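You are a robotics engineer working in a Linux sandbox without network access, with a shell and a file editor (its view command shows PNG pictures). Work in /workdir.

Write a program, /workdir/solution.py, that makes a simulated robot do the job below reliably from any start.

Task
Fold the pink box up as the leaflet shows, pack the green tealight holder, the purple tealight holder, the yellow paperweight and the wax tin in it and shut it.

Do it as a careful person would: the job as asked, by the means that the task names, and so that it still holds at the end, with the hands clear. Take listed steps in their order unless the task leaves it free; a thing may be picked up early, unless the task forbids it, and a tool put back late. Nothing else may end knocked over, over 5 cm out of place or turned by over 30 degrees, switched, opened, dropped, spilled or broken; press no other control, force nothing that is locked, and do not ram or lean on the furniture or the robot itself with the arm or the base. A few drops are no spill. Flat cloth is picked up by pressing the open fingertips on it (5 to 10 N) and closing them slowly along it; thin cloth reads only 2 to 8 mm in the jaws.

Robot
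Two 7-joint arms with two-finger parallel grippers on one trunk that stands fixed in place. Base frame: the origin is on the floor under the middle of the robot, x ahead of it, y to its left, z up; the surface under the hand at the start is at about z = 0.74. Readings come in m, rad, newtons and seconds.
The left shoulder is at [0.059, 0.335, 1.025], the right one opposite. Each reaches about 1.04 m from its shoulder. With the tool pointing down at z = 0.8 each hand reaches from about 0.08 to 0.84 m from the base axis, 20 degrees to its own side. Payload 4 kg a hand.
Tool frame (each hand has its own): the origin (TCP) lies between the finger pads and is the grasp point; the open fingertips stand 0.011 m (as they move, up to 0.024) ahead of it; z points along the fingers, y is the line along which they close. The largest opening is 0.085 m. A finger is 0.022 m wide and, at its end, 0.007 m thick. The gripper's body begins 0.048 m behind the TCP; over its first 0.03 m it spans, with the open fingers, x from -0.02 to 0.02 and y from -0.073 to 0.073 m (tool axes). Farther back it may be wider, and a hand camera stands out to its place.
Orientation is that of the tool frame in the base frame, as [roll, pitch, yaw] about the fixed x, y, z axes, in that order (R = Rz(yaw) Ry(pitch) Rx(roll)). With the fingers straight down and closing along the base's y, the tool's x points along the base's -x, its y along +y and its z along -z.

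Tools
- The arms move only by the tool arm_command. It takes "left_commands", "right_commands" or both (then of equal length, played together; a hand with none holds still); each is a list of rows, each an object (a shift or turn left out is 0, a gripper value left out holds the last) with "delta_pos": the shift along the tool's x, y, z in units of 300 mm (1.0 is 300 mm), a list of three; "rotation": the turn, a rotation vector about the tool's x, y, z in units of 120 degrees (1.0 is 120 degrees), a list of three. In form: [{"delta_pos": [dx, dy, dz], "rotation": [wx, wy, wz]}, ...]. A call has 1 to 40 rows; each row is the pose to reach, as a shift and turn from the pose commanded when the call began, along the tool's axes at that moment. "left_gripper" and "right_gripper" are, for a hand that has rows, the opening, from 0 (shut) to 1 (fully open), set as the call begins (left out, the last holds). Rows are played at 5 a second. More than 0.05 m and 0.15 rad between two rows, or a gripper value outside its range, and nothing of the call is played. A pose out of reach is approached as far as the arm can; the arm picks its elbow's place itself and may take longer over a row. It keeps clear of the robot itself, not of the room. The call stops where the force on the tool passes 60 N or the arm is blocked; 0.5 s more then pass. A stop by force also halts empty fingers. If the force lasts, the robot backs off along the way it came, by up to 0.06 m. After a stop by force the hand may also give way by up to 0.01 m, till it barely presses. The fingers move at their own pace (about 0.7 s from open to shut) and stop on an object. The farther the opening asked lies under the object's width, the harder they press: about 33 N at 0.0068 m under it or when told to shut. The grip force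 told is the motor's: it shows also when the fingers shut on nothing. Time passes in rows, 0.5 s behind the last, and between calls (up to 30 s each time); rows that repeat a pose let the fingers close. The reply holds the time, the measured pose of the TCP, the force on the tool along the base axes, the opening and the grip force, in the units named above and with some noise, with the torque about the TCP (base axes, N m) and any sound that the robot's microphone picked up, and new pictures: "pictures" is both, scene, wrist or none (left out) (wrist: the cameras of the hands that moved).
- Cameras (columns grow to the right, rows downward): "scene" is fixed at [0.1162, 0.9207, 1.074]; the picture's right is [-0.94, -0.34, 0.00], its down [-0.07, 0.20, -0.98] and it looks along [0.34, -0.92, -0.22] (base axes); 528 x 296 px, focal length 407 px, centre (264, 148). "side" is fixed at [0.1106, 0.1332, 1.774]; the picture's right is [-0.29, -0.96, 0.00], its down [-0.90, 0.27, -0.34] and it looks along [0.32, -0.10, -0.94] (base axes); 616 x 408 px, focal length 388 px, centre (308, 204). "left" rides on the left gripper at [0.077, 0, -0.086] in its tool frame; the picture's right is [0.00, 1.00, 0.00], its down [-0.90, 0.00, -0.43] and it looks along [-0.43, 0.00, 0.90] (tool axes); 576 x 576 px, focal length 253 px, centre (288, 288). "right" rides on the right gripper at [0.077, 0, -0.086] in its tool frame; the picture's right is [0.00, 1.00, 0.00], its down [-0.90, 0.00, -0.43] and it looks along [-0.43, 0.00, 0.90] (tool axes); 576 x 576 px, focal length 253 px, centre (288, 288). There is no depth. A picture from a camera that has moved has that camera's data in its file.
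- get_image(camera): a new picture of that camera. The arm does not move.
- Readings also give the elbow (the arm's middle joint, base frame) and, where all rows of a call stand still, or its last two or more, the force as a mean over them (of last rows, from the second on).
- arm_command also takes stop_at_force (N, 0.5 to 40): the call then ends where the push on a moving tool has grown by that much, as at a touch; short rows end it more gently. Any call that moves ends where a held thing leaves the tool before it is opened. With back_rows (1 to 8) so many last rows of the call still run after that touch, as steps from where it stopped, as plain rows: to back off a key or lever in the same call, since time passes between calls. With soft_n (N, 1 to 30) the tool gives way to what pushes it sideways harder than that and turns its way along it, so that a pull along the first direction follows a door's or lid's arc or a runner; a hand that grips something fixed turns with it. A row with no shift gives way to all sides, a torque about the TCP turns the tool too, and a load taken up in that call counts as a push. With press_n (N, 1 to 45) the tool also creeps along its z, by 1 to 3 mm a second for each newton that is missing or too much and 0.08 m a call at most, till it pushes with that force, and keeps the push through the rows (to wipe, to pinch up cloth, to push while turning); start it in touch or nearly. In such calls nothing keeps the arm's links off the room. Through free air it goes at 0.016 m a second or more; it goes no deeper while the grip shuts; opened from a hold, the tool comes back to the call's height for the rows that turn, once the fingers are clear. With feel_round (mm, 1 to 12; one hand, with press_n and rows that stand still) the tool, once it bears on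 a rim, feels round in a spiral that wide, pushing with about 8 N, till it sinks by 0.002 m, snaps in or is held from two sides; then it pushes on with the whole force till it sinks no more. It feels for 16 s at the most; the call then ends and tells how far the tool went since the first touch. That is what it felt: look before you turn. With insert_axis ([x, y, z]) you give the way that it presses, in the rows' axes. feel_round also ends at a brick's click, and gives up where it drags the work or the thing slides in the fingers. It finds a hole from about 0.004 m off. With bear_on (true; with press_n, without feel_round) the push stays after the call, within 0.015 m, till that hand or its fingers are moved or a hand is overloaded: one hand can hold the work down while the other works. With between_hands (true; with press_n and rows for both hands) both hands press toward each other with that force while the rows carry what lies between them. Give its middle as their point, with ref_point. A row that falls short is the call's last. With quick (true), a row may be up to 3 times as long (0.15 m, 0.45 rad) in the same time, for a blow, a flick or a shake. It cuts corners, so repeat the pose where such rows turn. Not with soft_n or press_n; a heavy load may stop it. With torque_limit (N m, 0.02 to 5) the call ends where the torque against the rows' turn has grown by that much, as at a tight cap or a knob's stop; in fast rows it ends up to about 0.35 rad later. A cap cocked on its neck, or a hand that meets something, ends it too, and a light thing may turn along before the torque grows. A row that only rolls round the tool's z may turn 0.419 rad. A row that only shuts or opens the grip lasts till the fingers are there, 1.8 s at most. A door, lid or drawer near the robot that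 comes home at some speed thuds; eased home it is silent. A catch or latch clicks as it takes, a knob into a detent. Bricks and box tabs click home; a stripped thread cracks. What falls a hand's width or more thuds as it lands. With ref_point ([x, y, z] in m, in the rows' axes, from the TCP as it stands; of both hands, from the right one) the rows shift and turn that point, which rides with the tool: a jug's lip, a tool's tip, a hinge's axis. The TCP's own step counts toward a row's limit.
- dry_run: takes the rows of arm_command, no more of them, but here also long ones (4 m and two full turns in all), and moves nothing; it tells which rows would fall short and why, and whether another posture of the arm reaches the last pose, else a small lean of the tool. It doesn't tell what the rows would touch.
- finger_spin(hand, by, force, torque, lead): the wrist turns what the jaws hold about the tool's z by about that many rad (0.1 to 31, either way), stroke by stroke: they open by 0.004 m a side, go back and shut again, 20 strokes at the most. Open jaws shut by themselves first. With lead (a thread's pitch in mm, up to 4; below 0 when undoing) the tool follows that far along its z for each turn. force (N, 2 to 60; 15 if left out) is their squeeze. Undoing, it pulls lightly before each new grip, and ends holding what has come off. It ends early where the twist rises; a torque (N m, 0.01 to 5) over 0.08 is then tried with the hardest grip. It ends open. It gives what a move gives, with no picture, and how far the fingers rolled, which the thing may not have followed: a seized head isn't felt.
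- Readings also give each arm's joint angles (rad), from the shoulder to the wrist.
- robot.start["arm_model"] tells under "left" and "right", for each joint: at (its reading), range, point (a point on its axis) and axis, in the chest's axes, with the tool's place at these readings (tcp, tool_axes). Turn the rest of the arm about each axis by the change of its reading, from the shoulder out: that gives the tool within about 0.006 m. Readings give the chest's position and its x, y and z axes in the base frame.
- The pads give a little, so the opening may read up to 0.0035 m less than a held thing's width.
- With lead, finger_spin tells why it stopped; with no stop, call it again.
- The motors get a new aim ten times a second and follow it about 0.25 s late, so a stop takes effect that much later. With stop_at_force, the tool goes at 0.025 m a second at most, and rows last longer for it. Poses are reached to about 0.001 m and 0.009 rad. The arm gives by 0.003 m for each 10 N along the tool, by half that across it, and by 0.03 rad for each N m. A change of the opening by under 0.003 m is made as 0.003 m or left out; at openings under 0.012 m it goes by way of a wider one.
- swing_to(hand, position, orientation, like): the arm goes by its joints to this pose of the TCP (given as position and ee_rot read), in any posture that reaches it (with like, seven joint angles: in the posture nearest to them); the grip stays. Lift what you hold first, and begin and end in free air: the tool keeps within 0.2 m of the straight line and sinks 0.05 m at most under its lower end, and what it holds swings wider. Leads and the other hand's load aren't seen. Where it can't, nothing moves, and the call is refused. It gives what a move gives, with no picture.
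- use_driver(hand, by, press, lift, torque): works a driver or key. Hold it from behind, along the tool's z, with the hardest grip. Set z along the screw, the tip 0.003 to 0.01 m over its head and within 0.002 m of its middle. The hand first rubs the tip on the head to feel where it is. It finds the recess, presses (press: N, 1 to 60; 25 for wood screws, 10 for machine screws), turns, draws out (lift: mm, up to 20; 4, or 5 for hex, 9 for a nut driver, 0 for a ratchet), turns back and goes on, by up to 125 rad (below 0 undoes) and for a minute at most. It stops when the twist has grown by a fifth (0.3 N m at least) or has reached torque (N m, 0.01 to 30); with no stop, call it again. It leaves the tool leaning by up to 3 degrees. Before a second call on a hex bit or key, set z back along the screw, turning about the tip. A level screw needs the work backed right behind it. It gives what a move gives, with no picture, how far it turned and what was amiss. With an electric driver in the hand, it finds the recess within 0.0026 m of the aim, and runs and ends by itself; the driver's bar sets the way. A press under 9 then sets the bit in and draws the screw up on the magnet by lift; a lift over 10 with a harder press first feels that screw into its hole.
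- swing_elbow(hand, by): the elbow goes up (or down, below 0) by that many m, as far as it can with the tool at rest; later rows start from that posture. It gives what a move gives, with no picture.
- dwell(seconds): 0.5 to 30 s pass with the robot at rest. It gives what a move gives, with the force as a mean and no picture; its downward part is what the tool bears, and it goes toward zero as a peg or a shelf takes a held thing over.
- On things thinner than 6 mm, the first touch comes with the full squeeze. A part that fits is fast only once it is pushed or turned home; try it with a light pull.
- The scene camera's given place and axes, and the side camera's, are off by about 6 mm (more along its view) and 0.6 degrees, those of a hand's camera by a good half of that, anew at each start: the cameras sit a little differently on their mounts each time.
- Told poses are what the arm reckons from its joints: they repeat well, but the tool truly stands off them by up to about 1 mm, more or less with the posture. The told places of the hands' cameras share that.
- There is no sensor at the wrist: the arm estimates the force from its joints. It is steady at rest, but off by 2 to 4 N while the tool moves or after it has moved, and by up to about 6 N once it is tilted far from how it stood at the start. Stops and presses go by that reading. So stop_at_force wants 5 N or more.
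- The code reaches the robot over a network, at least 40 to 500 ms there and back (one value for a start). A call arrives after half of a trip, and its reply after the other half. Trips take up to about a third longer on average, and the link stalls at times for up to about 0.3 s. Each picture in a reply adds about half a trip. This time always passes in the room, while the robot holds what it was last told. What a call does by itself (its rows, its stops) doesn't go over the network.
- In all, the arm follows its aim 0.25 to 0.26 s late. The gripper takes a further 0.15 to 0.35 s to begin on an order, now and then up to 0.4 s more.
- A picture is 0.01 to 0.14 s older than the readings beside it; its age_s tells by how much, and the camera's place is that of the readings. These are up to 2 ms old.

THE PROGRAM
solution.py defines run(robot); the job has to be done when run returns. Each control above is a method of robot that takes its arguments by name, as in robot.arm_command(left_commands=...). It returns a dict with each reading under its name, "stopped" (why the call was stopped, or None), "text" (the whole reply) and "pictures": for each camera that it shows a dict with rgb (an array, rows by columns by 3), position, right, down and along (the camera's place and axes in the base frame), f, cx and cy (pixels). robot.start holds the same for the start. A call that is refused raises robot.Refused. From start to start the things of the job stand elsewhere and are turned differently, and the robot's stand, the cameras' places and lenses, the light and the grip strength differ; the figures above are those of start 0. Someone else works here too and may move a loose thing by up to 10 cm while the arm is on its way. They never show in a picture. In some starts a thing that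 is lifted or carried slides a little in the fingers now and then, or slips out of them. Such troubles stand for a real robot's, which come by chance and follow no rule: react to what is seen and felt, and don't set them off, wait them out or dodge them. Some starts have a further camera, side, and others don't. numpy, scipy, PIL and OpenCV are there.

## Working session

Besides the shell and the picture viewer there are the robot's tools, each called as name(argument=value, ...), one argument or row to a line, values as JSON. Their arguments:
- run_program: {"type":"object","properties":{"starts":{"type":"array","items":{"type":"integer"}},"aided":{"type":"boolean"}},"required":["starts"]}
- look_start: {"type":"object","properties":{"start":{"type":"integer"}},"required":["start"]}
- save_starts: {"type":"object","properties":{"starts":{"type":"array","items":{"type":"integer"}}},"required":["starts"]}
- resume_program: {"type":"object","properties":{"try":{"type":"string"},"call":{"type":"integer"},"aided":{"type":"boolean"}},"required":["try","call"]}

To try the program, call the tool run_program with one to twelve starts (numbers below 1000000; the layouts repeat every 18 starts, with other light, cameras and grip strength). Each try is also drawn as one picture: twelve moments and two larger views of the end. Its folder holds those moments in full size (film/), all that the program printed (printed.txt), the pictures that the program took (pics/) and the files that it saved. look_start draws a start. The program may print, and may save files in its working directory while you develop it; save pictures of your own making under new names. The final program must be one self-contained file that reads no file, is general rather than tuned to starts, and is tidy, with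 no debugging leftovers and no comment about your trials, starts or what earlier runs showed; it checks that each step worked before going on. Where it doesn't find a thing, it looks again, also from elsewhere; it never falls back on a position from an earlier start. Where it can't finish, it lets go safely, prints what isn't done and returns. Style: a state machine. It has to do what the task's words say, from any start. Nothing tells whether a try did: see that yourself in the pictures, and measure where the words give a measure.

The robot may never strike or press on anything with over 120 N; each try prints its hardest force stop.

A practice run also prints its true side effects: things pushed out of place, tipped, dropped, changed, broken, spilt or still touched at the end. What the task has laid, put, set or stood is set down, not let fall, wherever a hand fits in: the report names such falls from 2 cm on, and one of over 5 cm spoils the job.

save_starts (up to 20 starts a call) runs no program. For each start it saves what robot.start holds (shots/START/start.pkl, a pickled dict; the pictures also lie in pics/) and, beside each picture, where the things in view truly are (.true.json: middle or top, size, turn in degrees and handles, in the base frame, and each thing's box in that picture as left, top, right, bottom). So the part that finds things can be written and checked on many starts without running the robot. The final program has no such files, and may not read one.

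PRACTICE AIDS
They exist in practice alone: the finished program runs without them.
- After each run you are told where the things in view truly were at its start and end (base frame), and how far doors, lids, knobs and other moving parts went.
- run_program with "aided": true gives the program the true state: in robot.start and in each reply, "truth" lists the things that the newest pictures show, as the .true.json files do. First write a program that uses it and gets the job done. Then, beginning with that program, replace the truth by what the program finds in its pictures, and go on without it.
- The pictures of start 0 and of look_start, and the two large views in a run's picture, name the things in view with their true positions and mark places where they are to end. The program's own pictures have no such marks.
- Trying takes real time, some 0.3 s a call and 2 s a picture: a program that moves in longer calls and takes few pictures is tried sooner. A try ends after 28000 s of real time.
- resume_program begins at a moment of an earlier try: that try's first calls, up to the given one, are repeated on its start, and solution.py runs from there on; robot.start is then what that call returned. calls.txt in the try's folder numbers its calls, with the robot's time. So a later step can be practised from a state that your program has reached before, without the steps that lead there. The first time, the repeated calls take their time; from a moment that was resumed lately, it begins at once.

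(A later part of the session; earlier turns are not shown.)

```bash
cd /workdir && cat dev/p1.py dev/p2a.py
```

```text
"""Fold the pink box, pack four things in it and shut it.

Lengths are in millimetres, angles in degrees and forces in newtons. The box frame has its
origin on the table under the middle of the box's floor, x to the right and y toward the lid.
"""
import re
from collections import namedtuple
from contextlib import suppress
from functools import lru_cache, partial
from itertools import product

import cv2
import numpy as np
from scipy.ndimage import map_coordinates, median_filter
from scipy.optimize import least_squares
from scipy.spatial.distance import cdist
from scipy.spatial.transform import Rotation

HANDS = ('left', 'right')
UP = np.array([0., 0., 1.])
NO_POINTS = np.array([-UP])     # one that nothing comes near
WIDEST = 85.3           # opening of the fingers
HALF_FINGER = 11.       # half the width of a finger
HALF_TIP = 4.2          # half the thickness of two shut fingertips
CAMERA = (77, 0, -86)   # in the tool's frame
UPPER_ARM, FOREARM = 421., 314.
ARM_RADIUS = 62.
SENSES = {'left': (-1, 1, 1, 1, 1, 1, -1), 'right': (1, 1, -1, 1, -1, 1, 1)}   # of the joints' readings
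ELBOWS = (25, 5, 45, -15)       # how far an elbow may be swung outward from straight up, the usual first
NEAREST, REACH = 275., 712.     # from a shoulder to its wrist, with a margin
JOINT_GIVE = np.array([.9, 1.4, 1., .8, .5, 1.5, .5]) * 1e-6    # rad per N mm
TOOL_GIVE = .22         # mm per N
MOST_LAG = 36.          # an arm that lags farther behind its aim counts as blocked
TABLE = 740.
HOVER = TABLE + 130     # height of the TCP over a place of work


class Trouble(Exception):
    """A step did not work."""


# ---------------------------------------------------------------- geometry

def cos_sin(degrees):
    return np.cos(np.radians(degrees)), np.sin(np.radians(degrees))


def heading(degrees):
    return np.array([*cos_sin(degrees), 0.])


def bearing(vector):
    return np.degrees(np.arctan2(vector[1], vector[0]))


def wrap(degrees):
    return (degrees + 180) % 360 - 180


def unit(vector):
    return np.asarray(vector, float) / np.linalg.norm(vector)


def turn(axis, degrees):
    return cv2.Rodrigues(unit(axis) * np.radians(degrees))[0]


def pose(position, axes):
    result = np.eye(4)
    result[:3, :3], result[:3, 3] = axes, position
    return result


def tool_axes(along, camera_side):
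    z = unit(along)
    x = unit(camera_side - z * (camera_side @ z))
    return np.column_stack([x, np.cross(z, x), z])


def moved(frame, points):
    return np.asarray(points, float) @ frame[:3, :3].T + frame[:3, 3]


def shifted(frame, offset):
    return pose(frame[:3, 3] + offset, frame[:3, :3])


def raised(frame, height):
    return shifted(frame, height * UP)


def turn_between(a, b):
    return Rotation.from_matrix(a[:3, :3].T @ b[:3, :3]).as_rotvec()


def blend(a, b, share):
    axes = a[:3, :3] @ Rotation.from_rotvec(turn_between(a, b) * share).as_matrix()
    return pose(a[:3, 3] * (1 - share) + b[:3, 3] * share, axes)


def tilt_to(along):
    """The smallest turn that takes straight down to this direction."""
    axis = np.cross(-UP, along)
    if np.linalg.norm(axis) < 1e-9:
        return np.eye(3)
    return turn(axis, np.degrees(np.arctan2(np.linalg.norm(axis), -along[2])))


def upright(tool):
    """A hand's axes with its lean taken out."""
    return tilt_to(tool[:3, 2]).T @ tool[:3, :3]


def tip_ahead(gap):
    """How far the fingertips stand ahead of the TCP at this opening."""
    return np.sqrt(57.5 ** 2 - (37 - (WIDEST - gap) / 2) ** 2) - 33


def fingertip(point, along, camera_side, gap=0.):
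    """The tool pose that has the middle of the fingertips at this point."""
    axes = tool_axes(along, camera_side)
    return pose(point - axes[:, 2] * tip_ahead(gap), axes)


def slant(right=0., back=0.):
    """The way the fingers point when the hand leans by these angles toward x and y."""
    return unit([-np.tan(np.radians(right)), -np.tan(np.radians(back)), -1])


def pitched(camera, lean):
    """The way the fingers point when the hand leans by this angle away from the side of its camera."""
    c, s = cos_sin(lean)
    return s * heading(camera) - c * UP


@lru_cache
def hand_balls(gap=0.):
    """Middles and radii of balls that make up a hand, in the tool's frame."""
    side, tip = gap / 2, tip_ahead(gap)
    finger = [(5, side + 4, tip - 5, 6), (-5, side + 4, tip - 5, 6), (0, side + 4, tip - 18, 11),
              (0, side + 8, tip - 32, 13), (0, .8 * side + 16, tip - 49, 18), (0, 41 + side / 4, -62, 24)]
    return np.array([(x, sign * y, z, radius) for x, y, z, radius in finger for sign in (1, -1)] + [
        (0, 0, -95, 42), (77, 0, -100, 30), (0, 0, -150, 48), (0, 0, -200, 48), (0, 0, -250, 50), (0, 0, -300, 60)])


def clearance(tool, points, gap=0.):
    """The room between a hand and these points."""
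    balls = hand_balls(gap)
    return np.min(cdist(moved(tool, balls[:, :3]), points) - balls[:, 3:])


def other(hand):
    return HANDS[hand == 'left']


# ---------------------------------------------------------------- arms

class Arms:
    """Moves the two hands and keeps track of what they were told."""

    def __init__(self, robot):
        self.robot = robot
        self.now = dict(robot.start)
        self.model = robot.start['arm_model']
        self.chest = pose(np.array(self.now['chest position']) * 1000, np.array(self.now['chest axes']).T)
        self.aim = {hand: self.pose(hand) for hand in HANDS}
        self.homes = {'left': [430, 260, 1000], 'right': [430, -260, 1000]}
        self.elbows = dict.fromkeys(HANDS, ELBOWS[0])
        self.obstacles = NO_POINTS
        self.clicks = 0

    def pose(self, hand):
        axes = Rotation.from_euler('xyz', self.now[hand + '_ee_rot']).as_matrix()
        return pose(np.array(self.now[hand + '_position']) * 1000, axes)

    def gap(self, hand):
        return self.now[hand + '_opening'] * 1000

    def tip(self, hand):
        return moved(self.pose(hand), [0, 0, tip_ahead(self.gap(hand))])

    def shoulder(self, hand):
        return moved(self.chest, np.array(self.model[hand]['point'][1]) * 1000)

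    def wrist(self, hand, tool):
        model = self.model[hand]
        return tool[:3, 3] - tool[:3, 2] * 1000 * np.linalg.norm(np.subtract(model['tcp'], model['point'][5]))

    def spare_reach(self, hand, tool):
        span = np.linalg.norm(self.wrist(hand, tool) - self.shoulder(hand))
        return min(REACH - span, span - NEAREST)

    def links(self, hand, tool):
        """Where the shoulder, the elbow and the wrist are meant to be with the hand at this pose."""
        shoulder, wrist = self.shoulder(hand), self.wrist(hand, tool)
        axis, span = unit(wrist - shoulder), np.clip(np.linalg.norm(wrist - shoulder), 200, UPPER_ARM + FOREARM - 2)
        along = (UPPER_ARM ** 2 - FOREARM ** 2 + span ** 2) / (2 * span)
        aside = turn(axis, self.elbows[hand] * (-1 if hand == 'left' else 1)) @ unit(UP - axis * axis[2])
        return shoulder, shoulder + along * axis + np.sqrt(UPPER_ARM ** 2 - along ** 2) * aside, wrist

    def posture(self, hand, tool):
        """The joint angles that go with these links. The last one is the wrist's roll."""
        frame, joints = self.chest[:3, :3], []
        for link in (*np.diff(self.links(hand, tool), axis=0), tool[:3, 2]):
            local = unit(link) @ frame
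            joints += [bearing(local), np.degrees(np.arccos(np.clip(local[2], -1, 1)))]
            frame = frame @ turn(UP, joints[-2]) @ turn([0, 1, 0], joints[-1])
        return np.array([*joints, -bearing(-tool[:3, 0] @ frame)])

    def roll(self, hand):
        return np.degrees(self.now[hand + '_joint angles'][6]) * SENSES[hand][6]

    def balls(self, hand, tool):
        """Middles and radii of balls that make up an arm and its hand."""
        shoulder, elbow, wrist = self.links(hand, tool)
        middles = [*np.linspace(shoulder, elbow, 7), *np.linspace(elbow, wrist, 6), *moved(tool, hand_balls()[:, :3])]
        return np.column_stack([middles, [ARM_RADIUS] * 13 + [*hand_balls()[:, 3]]])

    def margin(self, *phases):
        """How far the poses, and those over them, keep from limits, obstacles and the other arm. 25 is ample."""
        margins = []
        for phase in phases:
            bodies = []
            for hand, tools in phase.items():
                tools = [raised(tool, z) for tool in tools for z in (0, max(HOVER - tool[2, 3], 0))]
                *_, pitches, rolls = np.transpose([self.posture(hand, tool) for tool in tools])
                margins += [min(self.spare_reach(hand, tool) for tool in tools) + 20, 165 - max(abs(rolls)),
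                            2 * min(pitches) - 15, 240 - 2 * max(pitches),
                            2 * min(clearance(tool, self.obstacles) for tool in tools) - 5]
                bodies.append(np.vstack([self.balls(hand, tool) for tool in tools]))
            for a, b in zip(bodies, bodies[1:]):
                margins.append(np.min(cdist(a[:, :3], b[:, :3]) - a[:, 3:] - b[:, 3]))
        return 25 - np.linalg.norm(np.minimum(np.array(margins) - 25, 0))

    def choose(self, plan, *options, hands=HANDS):
        """The first combination of the options whose plan of phases has the best margin. Sets the elbows for it."""
        best = -np.inf, None, None
        for choice in product(*options):
            phases = list(plan(*choice))
            for elbows in product(ELBOWS, repeat=len(hands)):
                if best[0] < 24:
                    self.elbows = {**self.elbows, **dict(zip(hands, elbows))}
                    best = max(best, (round(self.margin(*phases)), choice, self.elbows), key=lambda entry: entry[0])
        _, choice, self.elbows = best
        return choice

    def compliance(self, hand):
        """How far the fingertips give to a force, in the present posture."""
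        model, chain, tip = self.model[hand], self.chest, self.tip(hand)
        changes = np.degrees(np.subtract(self.now[hand + '_joint angles'], model['at']))
        result = TOOL_GIVE * np.eye(3)
        for point, axis, change, give in zip(np.array(model['point']) * 1000, model['axis'], changes, JOINT_GIVE):
            lever = np.cross(chain[:3, :3] @ axis, tip - moved(chain, point))
            result += give * np.outer(lever, lever)
            spin = turn(axis, change)
            chain = chain @ pose(point - spin @ point, spin)
        return result

    def pushing(self, hand, tool, force):
        """The pose to command so that the hand, stopped at this one, pushes with this force."""
        lag = self.compliance(hand) @ force
        return shifted(tool, lag / max(np.linalg.norm(lag) / MOST_LAG, 1))

    def push(self, hand):
        """The force that the hand exerts, from how far it lags behind its aim."""
        return np.linalg.solve(self.compliance(hand), self.aim[hand][:3, 3] - self.pose(hand)[:3, 3])

    def take(self, reply):
        self.now.update(reply)
        self.clicks += sum(line.count('click') for line in reply['text'].splitlines() if line.startswith('heard'))

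    def rows(self, paths, step):
        """Equally long lists of poses through the waypoints, within the limits of a row."""
        count = max(len(path) for path in paths.values())
        paths = {hand: [self.aim[hand]] + path + path[-1:] * (count - len(path)) for hand, path in paths.items()}
        rows = {hand: [] for hand in paths}
        for i in range(count):
            parts = max(max(np.linalg.norm(path[i + 1][:3, 3] - path[i][:3, 3]) / step,
                            np.linalg.norm(turn_between(path[i], path[i + 1])) / .14) for path in paths.values())
            parts = max(1, int(np.ceil(parts - 1e-6)))
            for hand, path in paths.items():
                rows[hand] += [blend(path[i], path[i + 1], (k + 1) / parts) for k in range(parts)]
        return rows

    def move(self, paths, gap=None, step=40., rest=0, carrying=False, **options):
        """Plays the waypoints. Returns why a touch or a lost load ended it early, or None."""
        paths = {hand: path if isinstance(path, list) else [path] for hand, path in paths.items()}
        paths = {hand: path + path[-1:] * rest for hand, path in paths.items()}
        restarts = 0
        while all(paths.values()):
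            rows, call = self.rows(paths, step), dict(options)
            for hand in rows:
                call[hand + '_commands'] = [
                    {'delta_pos': ((row[:3, 3] - self.aim[hand][:3, 3]) @ self.aim[hand][:3, :3] / 300).tolist(),
                     'rotation': (np.degrees(turn_between(self.aim[hand], row)) / 120).tolist()}
                    for row in rows[hand][:40]]
                if gap is not None:
                    call[hand + '_gripper'] = float(np.clip(gap / WIDEST, 0, 1))
            before = {hand: np.linalg.norm(self.now[hand + '_force']) for hand in HANDS}
            reply = self.robot.arm_command(**call)
            self.take(reply)
            gap, done, why = None, 40, reply['stopped']
            short = [hand for hand in rows if hand + ' hand out of reach' in reply['text']]
            self.aim.update({hand: self.pose(hand) if hand in short else rows[hand][:40][-1] for hand in rows})
            if why:
                for hand in HANDS:
                    if hand in rows or np.linalg.norm(self.now[hand + '_force']) < before[hand] / 2:
                        self.aim[hand] = self.pose(hand)
                lost = 'left the tool' in why
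                if (lost and carrying) or (not lost and 'stop_at_force' in options):
                    return why
                restarts += 1
                if not lost or restarts > 4:
                    raise Trouble('a move was stopped: ' + why)
                row = re.search(r'in row (\d+)', reply['text'])
                done = min(int(row.group(1)), len(rows[next(iter(rows))])) - 1 if row else 0
            if short:
                raise Trouble('the %s hand does not reach far enough' % short[0])
            paths = {hand: rows[hand][done:] for hand in rows}
        return None

    def grip(self, hand, gap):
        self.move({hand: self.aim[hand]}, gap=gap, rest=3)

    def lift(self, *hands, to):
        """Takes the fingertips straight up to this height, unless they are higher."""
        self.move({hand: raised(self.aim[hand], max(to - self.tip(hand)[2], 0)) for hand in hands})

    def at_home(self, hand, roll):
        """The upright pose at the hand's own side that has this roll."""
        tool = pose(self.homes[hand], tool_axes(-UP, heading(0)))
        return pose(self.homes[hand], turn(UP, np.clip(roll, -155, 155) - self.posture(hand, tool)[6]) @ tool[:3, :3])

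    def go_home(self, *hands):
        self.move({hand: self.straight(hand, self.at_home(hand, self.roll(hand))) for hand in hands})

    def unwind(self, hand, goal):
        """Goes to a pose in free air by the joints, into the posture meant for it; if that is refused, in a line."""
        try:
            self.take(self.robot.swing_to(hand=hand, position=(goal[:3, 3] / 1000).tolist(),
                                          orientation=Rotation.from_matrix(goal[:3, :3]).as_euler('xyz').tolist(),
                                          like=np.radians(self.posture(hand, goal) * SENSES[hand]).tolist()))
            self.aim[hand] = self.pose(hand)
        except self.robot.Refused:
            self.move({hand: self.straight(hand, goal)})

    def swing(self, hand, goal):
        """The turn about the vertical that leads to this attitude the way the wrist allows."""
        change = bearing(upright(goal)[:, 0]) - bearing(upright(self.aim[hand])[:, 0])
        wanted = self.posture(hand, goal)[6] - self.roll(hand)
        return wanted + wrap(change - wanted)

    def turning(self, hand, goal, places):
        """Poses at these places, each given with the share of the turn to the goal's attitude made by then."""
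        swing, start = self.swing(hand, goal), self.aim[hand][:3, 2]
        return [self.over(pose(place, tilt_to(unit(start + (goal[:3, 2] - start) * share)) @ turn(UP, swing * share)
                               @ upright(self.aim[hand]))) for place, share in places]

    def over(self, tool):
        """The pose, raised as far as it takes to keep clear of the obstacles."""
        while clearance(tool, self.obstacles) < 25:
            tool = raised(tool, 5)
        return tool

    def straight(self, hand, goal):
        """Poses along the straight line to the goal."""
        start = self.aim[hand][:3, 3]
        shares = np.linspace(0, 1, int(abs(self.swing(hand, goal)) / 7.5) + 2)[1:]
        return self.turning(hand, goal, [(start + (goal[:3, 3] - start) * share, share) for share in shares])

    def travel(self, hand, goal, height, gap=None):
        """Goes up to this height, round the other hand and down to a pose in free air. Turns the wrist at home."""
        if self.tip(hand)[2] < height - 5:
            self.lift(hand, to=height)
        roll, elbow = self.posture(hand, goal)[6], self.links(hand, self.aim[hand])[1]
        if abs(roll - self.roll(hand)) > 40 or np.linalg.norm(elbow / 1000 - self.now[hand + '_elbow']) > .04:
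            if np.linalg.norm(self.aim[hand][:3, 3] - self.homes[hand]) > 10:
                self.circle(hand, self.at_home(hand, self.roll(hand)))
            self.unwind(hand, self.at_home(hand, roll))
        self.circle(hand, raised(goal, max(height + tip_ahead(0) - goal[2, 3], 0)), goal, gap=gap)
        self.arrive(hand, goal)

    def circle(self, hand, goal, *onward, gap=None):
        """Goes to the goal on an arc round the other hand."""
        centre, own = moved(self.pose(other(hand)), [0, 0, -60])[:2], 90 if hand == 'left' else -90
        a, b = (np.array([np.linalg.norm(tool[:2, 3] - centre), wrap(bearing(tool[:2, 3] - centre) - own), tool[2, 3]])
                for tool in (self.aim[hand], goal))
        length = np.linalg.norm((b - a) * [1, np.radians(max(a[0], b[0])), 1])
        shares = np.linspace(0, 1, int(max(length / 36, abs(self.swing(hand, goal)) / 7.5)) + 2)[1:]
        places = [[*(centre + radius * heading(own + angle)[:2]), z]
                  for radius, angle, z in a + np.outer(shares, b - a)]
        self.move({hand: self.turning(hand, goal, zip(places, shares)) + list(onward)}, gap=gap)

    def arrive(self, hand, goal):
        """Makes sure that a hand in free air stands where it should."""
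        for _ in range(3):
            now = self.pose(hand)
            if np.linalg.norm(now[:3, 3] - goal[:3, 3]) < 2 and np.linalg.norm(turn_between(now, goal)) < .025:
                return
            self.aim[hand] = now
            self.move({hand: goal}, rest=2)
        raise Trouble('the %s hand does not get where it should' % hand)


# ---------------------------------------------------------------- the box and the things

CARD, HALF_CARD = 3., 1.5
SIDE_HINGE, END_HINGE, EAR_HINGE = 86.6, 71.6, 68.2
WALL, LID, LID_HALF, WING, FLAP = 49.2, 132.8, 82.2, 41., 40.7
FRONT = END_HINGE + HALF_CARD
STRADDLE = 62.          # opening of the hand that shuts the lid
WING_PLACES = (205, 215, 195, 224, 183)     # where along the lid a finger can take a wing
GRIP = 7.               # fingertips over the foot of a thing

# width between the fingers, height, place in the box, corners of the top, radius of each patch of colour on it
Thing = namedtuple('Thing', 'width height slot corners radii')
THINGS = {
    'green tealight holder': Thing(52, 22, (33, 28), 36, [25.7]),
    'purple tealight holder': Thing(52, 22, (33, -26), 36, [25.5]),
    'yellow paperweight': Thing(48, 18, (-35, -23), 6, [27.2]),
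    'wax tin': Thing(46, 18, (-35, 31), 36, [19, 19, 19, 22.5]),
}
LOCKED = {'left side': 89.5, 'right side': 89.5, 'left front ear': 90, 'right front ear': 90,
          'front wall': 90, 'wall top': 89, 'inner wall': 91}
ROLLED = {**LOCKED, 'front wall': 85, 'wall top': 13, 'inner wall': 121}

# name: parent, outline in the flat blank, a point on the crease, the crease's direction.
# The floor and the back wall share a crease that stays on the table: their angles are counted from the table.
PANELS = {
    'floor': (None, [(86.6, -71.6), (86.6, 71.6), (-86.6, 71.6), (-86.6, -71.6)], (0, 71.6), (-1, 0)),
    'front wall': ('floor', [(87.5, -120.7), (87.5, -71.6), (-87.5, -71.6), (-87.5, -120.7)], (0, -71.6), (-1, 0)),
    'wall top': ('front wall', [(83.6, -127.6), (83.6, -120.7), (-83.6, -120.7), (-83.6, -127.6)],
                 (0, -120.7), (-1, 0)),
    'inner wall': ('wall top', [(80.6, -174), (83.5, -127.6), (-83.5, -127.6), (-80.6, -174)], (0, -127.6), (-1, 0)),
    'back wall': (None, [(86.6, 71.6), (86.6, 120.8), (-86.6, 120.8), (-86.6, 71.6)], (0, 71.6), (1, 0)),
    'lid': ('back wall', [(82.2, 120.8), (82.2, 253.6), (-82.2, 253.6), (-82.2, 120.8)], (0, 120.8), (1, 0)),
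    'flap': ('lid', [(76.8, 253.6), (65.4, 293.9), (-65.4, 293.9), (-76.8, 253.6)], (0, 253.6), (1, 0)),
    'right tab': ('inner wall', [(62, -177), (64, -174), (33, -174), (35, -177)], (0, -174), (-1, 0)),
    'right side': ('floor', [(135.3, -68.2), (135.3, 68.2), (86.6, 68.2), (86.6, -68.2)], (86.6, 0), (0, -1)),
    'right front ear': ('right side', [(123.6, -127.9), (133.6, -107.5), (133.6, -68.2), (88.5, -68.2),
                                       (88.5, -127.9)], (0, -68.2), (-1, 0)),
    'right back ear': ('right side', [(133.6, 68.2), (133.6, 104), (123.6, 124.8), (88.5, 124.8), (88.5, 68.2)],
                       (0, 68.2), (1, 0)),
    'right wing': ('lid', [(82.2, 127), (90, 129), (100, 135.5), (111, 149), (122.8, 174), (122.8, 231.5),
                           (82.2, 246.9)], (82.2, 0), (0, -1)),
}
PANELS.update({
    name.replace('right', 'left'): (parent.replace('right', 'left'), [(-x, y) for x, y in outline[::-1]],
                                    (-point[0], point[1]), (axis[0], -axis[1]))
    for name, (parent, outline, point, axis) in PANELS.items() if name.startswith('right')})


def panel_frames(box, creases):
    """For each panel, what takes its points from the flat blank to the folded box."""
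    frames = {None: box}
    for name, (parent, _, point, axis) in PANELS.items():
        spin, point = turn([*axis, 0], creases[name]), np.array([*point, HALF_CARD])
        frames[name] = frames[parent] @ pose(point - spin @ point, spin)
    return np.array([frames[name] for name in PANELS])


def hangs_on(name, panel):
    return name is not None and (name == panel or hangs_on(PANELS[name][0], panel))


def borders(outline):
    """The start, the end and the outward normal of each edge."""
    corners = np.array([(*corner, 0.) for corner in outline])
    return [(a, b, unit(np.cross(b - a, UP))) for a, b in zip(corners, np.roll(corners, -1, axis=0))]


def covers(outline, point):
    return all((point - a) @ normal < 0 for a, _, normal in borders(outline))


def slab(outline):
    """The planes round a panel, as normal, offset and whether it is pink there: faces and creases are, cuts not."""
    return np.array([(*UP, CARD, 1), (*-UP, 0, 1)] + [
        (*normal, a @ normal, any(covers(panel[1], (a + b) / 2 + normal / 3) for panel in PANELS.values()))
        for a, b, normal in borders(outline)])


OUTLINES = [outline for _, outline, _, _ in PANELS.values()]
SLABS = [slab(outline) for outline in OUTLINES]
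# Points on the panels, each as the panel's number and the place in the blank; on the rims also the rim's direction
RIMS = np.array([(i, *(a + unit(b - a) * way + z * UP), *unit(b - a))
                 for i, outline in enumerate(OUTLINES) for a, b, _ in borders(outline)
                 for way in np.arange(4, np.linalg.norm(b - a) - 3, 5) for z in (0, CARD)])
FACES = np.array([(i, x, y, CARD) for x in range(-128, 129, 16) for y in range(-168, 290, 16)
                  for i, outline in enumerate(OUTLINES) if covers(outline, (x, y, 0))])


def rims_on(name):
    """The rims that move with a panel."""
    return RIMS[np.array([hangs_on(panel, name) for panel in PANELS])[RIMS[:, 0].astype(int)]]


def placed(frames, points, ahead=0.):
    """Where points of the blank are in the room, or the points so far ahead of them along their rims."""
    frames = frames[points[:, 0].astype(int)]
    flat = points[:, 1:4] + ahead * points[:, -3:]
    return np.einsum('nij,nj->ni', frames[:, :3, :3], flat) + frames[:, :3, 3]
```

```bash
cd /workdir && cat dev/p2b.py dev/p4.py
```

```text
# ---------------------------------------------------------------- seeing

def disc(size):
    return cv2.getStructuringElement(cv2.MORPH_ELLIPSE, (size, size))


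def sample(image, pixels, outside=0):
    return map_coordinates(image, [pixels[..., 1], pixels[..., 0]], order=1, cval=outside, output=np.float32)


class View:
    """A picture from a hand's camera, with its colours sorted."""

    def __init__(self, hand, picture, mount):
        self.hand, self.focal = hand, picture['f']
        self.centre = np.array([picture['cx'], picture['cy']]) - .5
        self.told = pose(np.array(picture['position']) * 1000,
                         np.column_stack([picture[axis] for axis in ('right', 'down', 'along')]))
        self.correct(mount)
        red, green, blue = cv2.split(cv2.GaussianBlur(np.float32(picture['rgb']), (0, 0), .7))
        self.light = total = red + green + blue + 60
        self.pink, warm = (red + blue - 2 * green) / total, (red - blue) / total
        self.card = np.uint8((self.pink > np.where(red > 250, .015, .05)) & (warm > .015) & (red > 65))
        self.bare = np.uint8((self.pink > -.1) & (self.pink < .015) & (warm > .05) & (red > 90))
        self.hidden = cv2.dilate(cv2.morphologyEx(1 - (self.card | self.bare), cv2.MORPH_OPEN, disc(15)), disc(7))
        yellow, greenish = warm - 2 * self.pink, green - red > .12 * (green - blue)
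        wood = np.percentile(yellow[self.bare > 0], 75) if self.bare.any() else .2
        label = [(warm < -limit) & (self.pink > 0) & (self.pink + warm < 0) for limit in (.1, .06, .035)]
        glare = cv2.connectedComponents(np.uint8(label[-1] | (warm < .02) & (blue > 200)))[1]
        self.colours = dict(zip(THINGS, (
            [(self.pink < -.075) & (warm > -.04) & greenish],
            [(self.pink > .06) & (warm < .015) & (self.pink + warm > .03) & (blue > 48)],
            [(yellow > wood + .085) & (warm > .09) & (self.pink < -.045) & ~greenish],
            [*label, np.isin(glare, glare[label[-1]])])))

    def correct(self, mount):
        self.camera = self.told @ pose(mount[:3], Rotation.from_rotvec(mount[3:], degrees=True).as_matrix())

    def project(self, points):
        local = (points - self.camera[:3, 3]) @ self.camera[:3, :3]
        return self.centre + self.focal * local[..., :2] / np.maximum(local[..., 2:], 1e-3)

    def rays(self, pixels):
        return np.column_stack([(pixels - self.centre) / self.focal, np.ones(len(pixels))]) @ self.camera[:3, :3].T

    def ground(self, pixel, z):
        ray = self.rays(pixel[None])[0]
        return self.camera[:3, 3] + ray * (z - self.camera[2, 3]) / min(ray[2], -1e-3)

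    def expected(self, frames, pixels):
        """Whether these pixels would be pink with the panels in these frames."""
        rays, depth, pink = self.rays(pixels), np.full(len(pixels), np.inf), np.zeros(len(pixels))
        for frame, planes in zip(frames, SLABS):
            normals = planes[:, :3] @ frame[:3, :3].T
            slopes = rays @ normals.T + 1e-12
            ways = (planes[:, 3] - normals @ (self.camera[:3, 3] - frame[:3, 3])) / slopes
            entries = np.where(slopes < 0, ways, 0)
            entry = entries.max(axis=1)
            hit = (entry > 0) & (entry < depth) & (entry < np.where(slopes > 0, ways, np.inf).min(axis=1))
            depth[hit], pink[hit] = entry[hit], planes[entries[hit].argmax(axis=1), 4]
        return pink

    def edges(self, frames, window, rims=RIMS):
        """Looks so many pixels round the rims for the end of the pink.

        Returns the rims found, their pixels, the normals there and the number of rims missed."""
        pixels = self.project(placed(frames, rims))
        normals = (self.project(placed(frames, rims, 1)) - pixels)[:, ::-1] * (1, -1)
        normals /= np.linalg.norm(normals, axis=1, keepdims=True) + 1e-9
        shown = sample(self.hidden, pixels, 1) == 0
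        rims, pixels, normals = rims[shown], pixels[shown], normals[shown]
        step = sum(np.sign(-way) * self.expected(frames, pixels + way * normals) for way in (-2.5, -.4, .4, 2.5))
        shown = abs(step) == 2
        rims, pixels, normals = rims[shown], pixels[shown], normals[shown] * step[shown, None] / 2
        ways = np.arange(-window - 1.5, window + 1.6, .5)
        lines = pixels[:, None] + ways[:, None] * normals[:, None]
        pink = sample(self.pink, lines, np.nan)
        drops = np.nan_to_num(pink[:, :-4] - pink[:, 4:]) * (sample(self.card, lines[:, :-4]) > .3)
        peaks = (drops[:, 1:-1] >= drops[:, :-2]) & (drops[:, 1:-1] > drops[:, 2:]) & (drops[:, 1:-1] > .025)
        peaks &= sample(self.hidden, lines[:, 3:-3], 1) == 0
        best = np.argmax(peaks * drops[:, 1:-1] / (1 + (ways[3:-3] / window) ** 2), axis=1)
        before, top, after = (drops[np.arange(len(best)), best + k] for k in range(3))
        way = ways[best + 3] + (after - before) / (8 * top - 4 * before - 4 * after + 1e-9)
        found = peaks.any(axis=1)
        return rims[found], (pixels + way[:, None] * normals)[found], normals[found], np.sum(~found)

    def spots(self, name):
        """Each patch of a thing's colour and size, as its misfit, its place and the direction of a corner."""
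        thing, directions = THINGS[name], np.array(cos_sin(np.arange(0, 360, 15)))
        masks = [cv2.morphologyEx(cv2.morphologyEx(np.uint8(mask), cv2.MORPH_OPEN, disc(2)), cv2.MORPH_CLOSE, disc(7))
                 for mask in self.colours[name]]
        contours = [(contour, radius) for mask, radius in zip(masks, thing.radii)
                    for contour in cv2.findContours(mask, cv2.RETR_EXTERNAL, cv2.CHAIN_APPROX_SIMPLE)[0]]
        for contour, radius in contours:
            middle, size = cv2.minEnclosingCircle(contour)
            start = self.ground(np.array(middle), TABLE + thing.height)
            scale = (start - self.camera[:3, 3]) @ self.camera[:3, 2] / self.focal
            if not .7 < size * scale / radius < 1.8 or np.linalg.norm(start[:2] - (450, 0)) > 560:
                continue
            if cv2.contourArea(contour) < .6 * cv2.contourArea(cv2.convexHull(contour)):
                continue

            def misfit(values):
                rim = values[:2] + radius * np.transpose(
                    cos_sin(values[2] + np.linspace(0, 360, thing.corners, endpoint=False)))
                foot = thing.height * (1 + np.sin(values[3])) / 2
                points = np.array([(*corner, TABLE + z) for corner in rim for z in (foot, thing.height)])
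                return scale * ((self.project(points) @ directions).max(0) - (contour[:, 0] @ directions).max(0))

            fit = min((least_squares(misfit, [*start[:2], corner, 0], loss='soft_l1', ftol=1e-3)
                       for corner in ((0, 20, 40) if thing.corners == 6 else (0,))), key=lambda fit: fit.cost)
            yield np.mean(abs(fit.fun)), np.array([*fit.x[:2], TABLE]), fit.x[2]


class Eyes:
    """Keeps a model of the box and the things, fitted to the pictures."""

    def __init__(self, arms):
        self.arms = arms
        self.box = pose([450, 0, TABLE], np.eye(3))
        self.sag = np.eye(4)
        self.creases = dict.fromkeys(PANELS, 0.)
        self.loose = set()
        self.mounts = dict.fromkeys(HANDS, np.zeros(6))
        self.things = {}
        self.overviews = []

    def look(self, hand):
        return View(hand, self.arms.robot.get_image(camera=hand)['pictures'][hand], self.mounts[hand])

    def frames(self):
        return panel_frames(self.box @ self.sag, self.creases)

    def settle(self, creases):
        """Takes these creases to be held at these angles from now on."""
        self.creases.update(creases)
        self.loose -= set(creases)

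    def support(self, views, window=1.5, rims=RIMS):
        """How many of the rims that the views should show are there, and how many are not."""
        edges = [view.edges(self.frames(), window, rims) for view in views]
        return sum(len(found) for found, *_ in edges), sum(missed for *_, missed in edges)

    def fit(self, views, windows, calibrate=False):
        """Moves the model onto the edges in the views: the box, its loose creases and perhaps the camera's mount."""
        names = sorted(self.loose)
        start = np.array([*self.box[:2, 3], bearing(self.box[:, 0]), 0, 0, 0,
                          *(self.creases[name] for name in names)] + [0] * 6 * calibrate)
        spread = np.array([8, 8, 3, .5, .07, .07] + [3] * len(names) + [3, 3, 3, .3, .3, .3] * calibrate)

        def adopt(values):
            self.box = pose([*values[:2], TABLE], turn(UP, values[2]))
            self.sag = pose(values[3] * UP, Rotation.from_euler('xy', values[4:6], degrees=True).as_matrix())
            self.creases.update(zip(names, values[6:]))
            for view in views * calibrate:
                self.mounts[view.hand] = values[-6:]
                view.correct(values[-6:])
            return self.frames()

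        def misfit(values, edges):
            frames = adopt(values)
            return np.concatenate([np.sum((view.project(placed(frames, rims)) - pixels) * normals, axis=1)
                                   for view, (rims, pixels, normals, _) in zip(views, edges)]
                                  + [(values - start) / spread])

        values = start
        for window in windows:
            edges = [view.edges(adopt(values), window) for view in views]
            values = least_squares(misfit, values, args=(edges,), loss='cauchy', f_scale=window / 3,
                                   x_scale=spread, ftol=1e-3).x
        adopt(values)

    def match(self, views):
        """Fits the box, from near and from afar, and checks that the views bear the better result out."""
        results, before = [], (self.box, self.sag, dict(self.creases))
        for windows in ((6, 3, 2), (24, 16, 8, 4, 2)):
            self.box, self.creases = before[0], dict(before[2])
            self.fit(views, windows)
            results.append((*self.support(views, 2), self.box, self.sag, self.creases))
        found, missed, *after = max(results, key=lambda result: result[0] - result[1])
        good = found >= max(20, 3 * missed)
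        self.box, self.sag, self.creases = after if good else before
        if not good:
            raise Trouble('the box is not seen where it should be')

    def track(self, hand):
        view = self.look(hand)
        self.match([view])
        for name in THINGS:
            self.find([view], name, 1.2)

    def calibrate(self, views):
        """Finds the flat blank, and from views at several rolls of each wrist how the cameras sit on their mounts."""
        self.search(views[:2])
        for hand in HANDS:
            own = [view for view in views if view.hand == hand]
            self.fit(own, (16, 10, 6, 3, 2), calibrate=True)
            for view in own:
                found, missed = self.support([view])
                if found < max(40, 5 * missed):
                    raise Trouble('the flat box is not seen')

    def search(self, views):
        """Tries all places and turns on the table for the one at which the box covers most pink and least wood."""
        cell, rim = 6, 52
        points = placed(panel_frames(np.eye(4), self.creases), FACES)
        levels = np.round(points[:, 2] / 12).astype(int)
        x, y = np.mgrid[-60:1110:cell, -660:660:cell]
        table = np.dstack([x, y, np.full_like(x, TABLE)])
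        maps = {level: sum(sample(view.card - 2. * view.bare, view.project(table + 12 * level * UP)) for view in views)
                for level in set(levels)}
        best = -np.inf
        for yaw in range(0, 360, 4):
            cells = np.round(points @ turn(UP, yaw).T / cell).astype(int)
            score = sum(maps[level][rim + i:i - rim, rim + j:j - rim] for (i, j, _), level in zip(cells, levels))
            if score.max() > best:
                best, index = score.max(), tuple(np.add(np.unravel_index(score.argmax(), score.shape), rim))
                self.box = pose([x[index], y[index], TABLE], turn(UP, yaw))

    def scan(self, views, choices):
        """Sets some creases to those of the angles to choose from at which the views show most of the rims."""
        def score(angles):
            self.creases.update(zip(choices, angles))
            return np.dot(self.support(views, 5), (1, -2))

        self.creases.update(zip(choices, max(product(*choices.values()), key=score)))
        self.loose.update(choices)

    def measure(self, views, name):
        """The angle of a crease. Checks that the views show the rims that hang on it there."""
        rims = rims_on(name)
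        _, _, point, axis = PANELS[name]
        lever = np.max(abs((rims[:, 1:3] - point) @ (axis[1], -axis[0])))
        before = self.box, dict(self.creases)
        self.scan(views, {name: np.arange(0, 130, np.degrees(3 / lever))})
        self.fit(views, (6, 4, 2))
        found, missed = self.support(views, 3, rims)
        if found < 5 + missed:
            self.box, self.creases = before
            raise Trouble('the %s is not seen' % name)
        return self.creases[name]

    def overhang(self, view):
        """The share of the largest patch of pink that lies outside the model."""
        patches = cv2.connectedComponents(view.card)[1]
        pixels = np.argwhere(patches == np.argmax(np.bincount(patches[patches > 0], minlength=1)))[::7, ::-1]
        return 1 - np.mean(view.expected(self.frames(), pixels))

    def find(self, views, name, most=2.2):
        """Notes where a thing lies. Tells whether a view shows it."""
        spots = [spot for view in views for spot in view.spots(name) if spot[0] < most]
        if spots:
            _, place, corner = min(spots, key=lambda spot: spot[0])
            self.things[name] = place, corner + 30 if THINGS[name].corners == 6 else None
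        return bool(spots)

    def card_points(self):
        return placed(self.frames(), np.vstack([RIMS[::5, :4], FACES]))

    def tray_points(self):
        """Points along the rims of the tray while it is tipped up."""
        return placed(self.frames(), rims_on('floor')[::4]) if self.creases['floor'] > 10 else NO_POINTS

    def thing_points(self, *but):
        """Points round the tops of the things."""
        return np.array([place + THINGS[name].width / 2 * heading(angle) + z * UP
                         for name, (place, _) in self.things.items() if name not in but
                         for angle in range(0, 360, 20) for z in (8, THINGS[name].height)] + [*NO_POINTS])

    def free_ahead(self, views):
        """How far the bare table goes on in front of the box. What lies beyond its edge is darker."""
        ways = np.arange(20, 180, 2)

        def run(view, x):
            pixels = view.project(moved(self.box, [(x, -END_HINGE - way, 0) for way in ways]))
            light, bare = (median_filter(sample(image, pixels), 13, mode='nearest')
                           for image in (view.light, view.bare))
            table = (light > .85 * np.maximum.accumulate(light)) & (bare > .3)
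            return ways[np.argmin([*table[:-1], False])]

        return min(max(run(view, x) for view in views) for x in (-88, -44, 0, 44, 88))

    def clutter(self, points):
        """The share of these points that no overview shows to lie in front of the bare table or the card."""
        return np.mean(sum(sample(view.bare | view.card, view.project(points)) for view in self.overviews) < .5)


TRIES = 6
# what to do, how, and how many states to go back when it fails
STATES = [
    ('find the box and the things', Job.survey, 0),
    ('fold up one side', lambda job: job.fold_side('left'), 0),
    ('fold up the other side', lambda job: job.fold_side('right'), 0),
    ('fold in two ears', lambda job: job.fold_ears('right'), 0),
    ('fold in the other two ears', lambda job: job.fold_ears('left'), 0),
    ('roll the front wall over the ears', Job.lock_front, 0),
    ('bring the lid within reach', Job.draw_nearer, 0),
    ('fold the back wall', Job.fold_back, 0),
    ('fold one wing', lambda job: job.fold_wing('left'), 2),
    ('fold the other wing', lambda job: job.fold_wing('right'), 3),
    ('fold the flap', Job.fold_flap, 4),
    ('set the box down on its floor', Job.set_down, 4),
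    *[('pack the ' + name, lambda job, name=name: job.pack(name), 0) for name in THINGS],
    ('shut the lid', Job.shut_lid, 0),
]


def run(robot):
    job, state, failures, shaken = Job(robot), 0, [0] * len(STATES), False
    while state < len(STATES):
        title, action, back = STATES[state]
        try:
            if shaken:
                job.take_stock()
            action(job)
            state, shaken = state + 1, False
        except (Trouble, robot.Refused) as trouble:
            print('Could not %s: %s.' % (title, trouble))
            job.withdraw()
            failures[state] += 1
            if failures[state] == TRIES:
                print('Not done: %s.' % '; '.join(entry[0] for entry in STATES[state:]))
                return
            state, shaken = state - back, state > 0
    print('The box is folded, packed and shut.')
```

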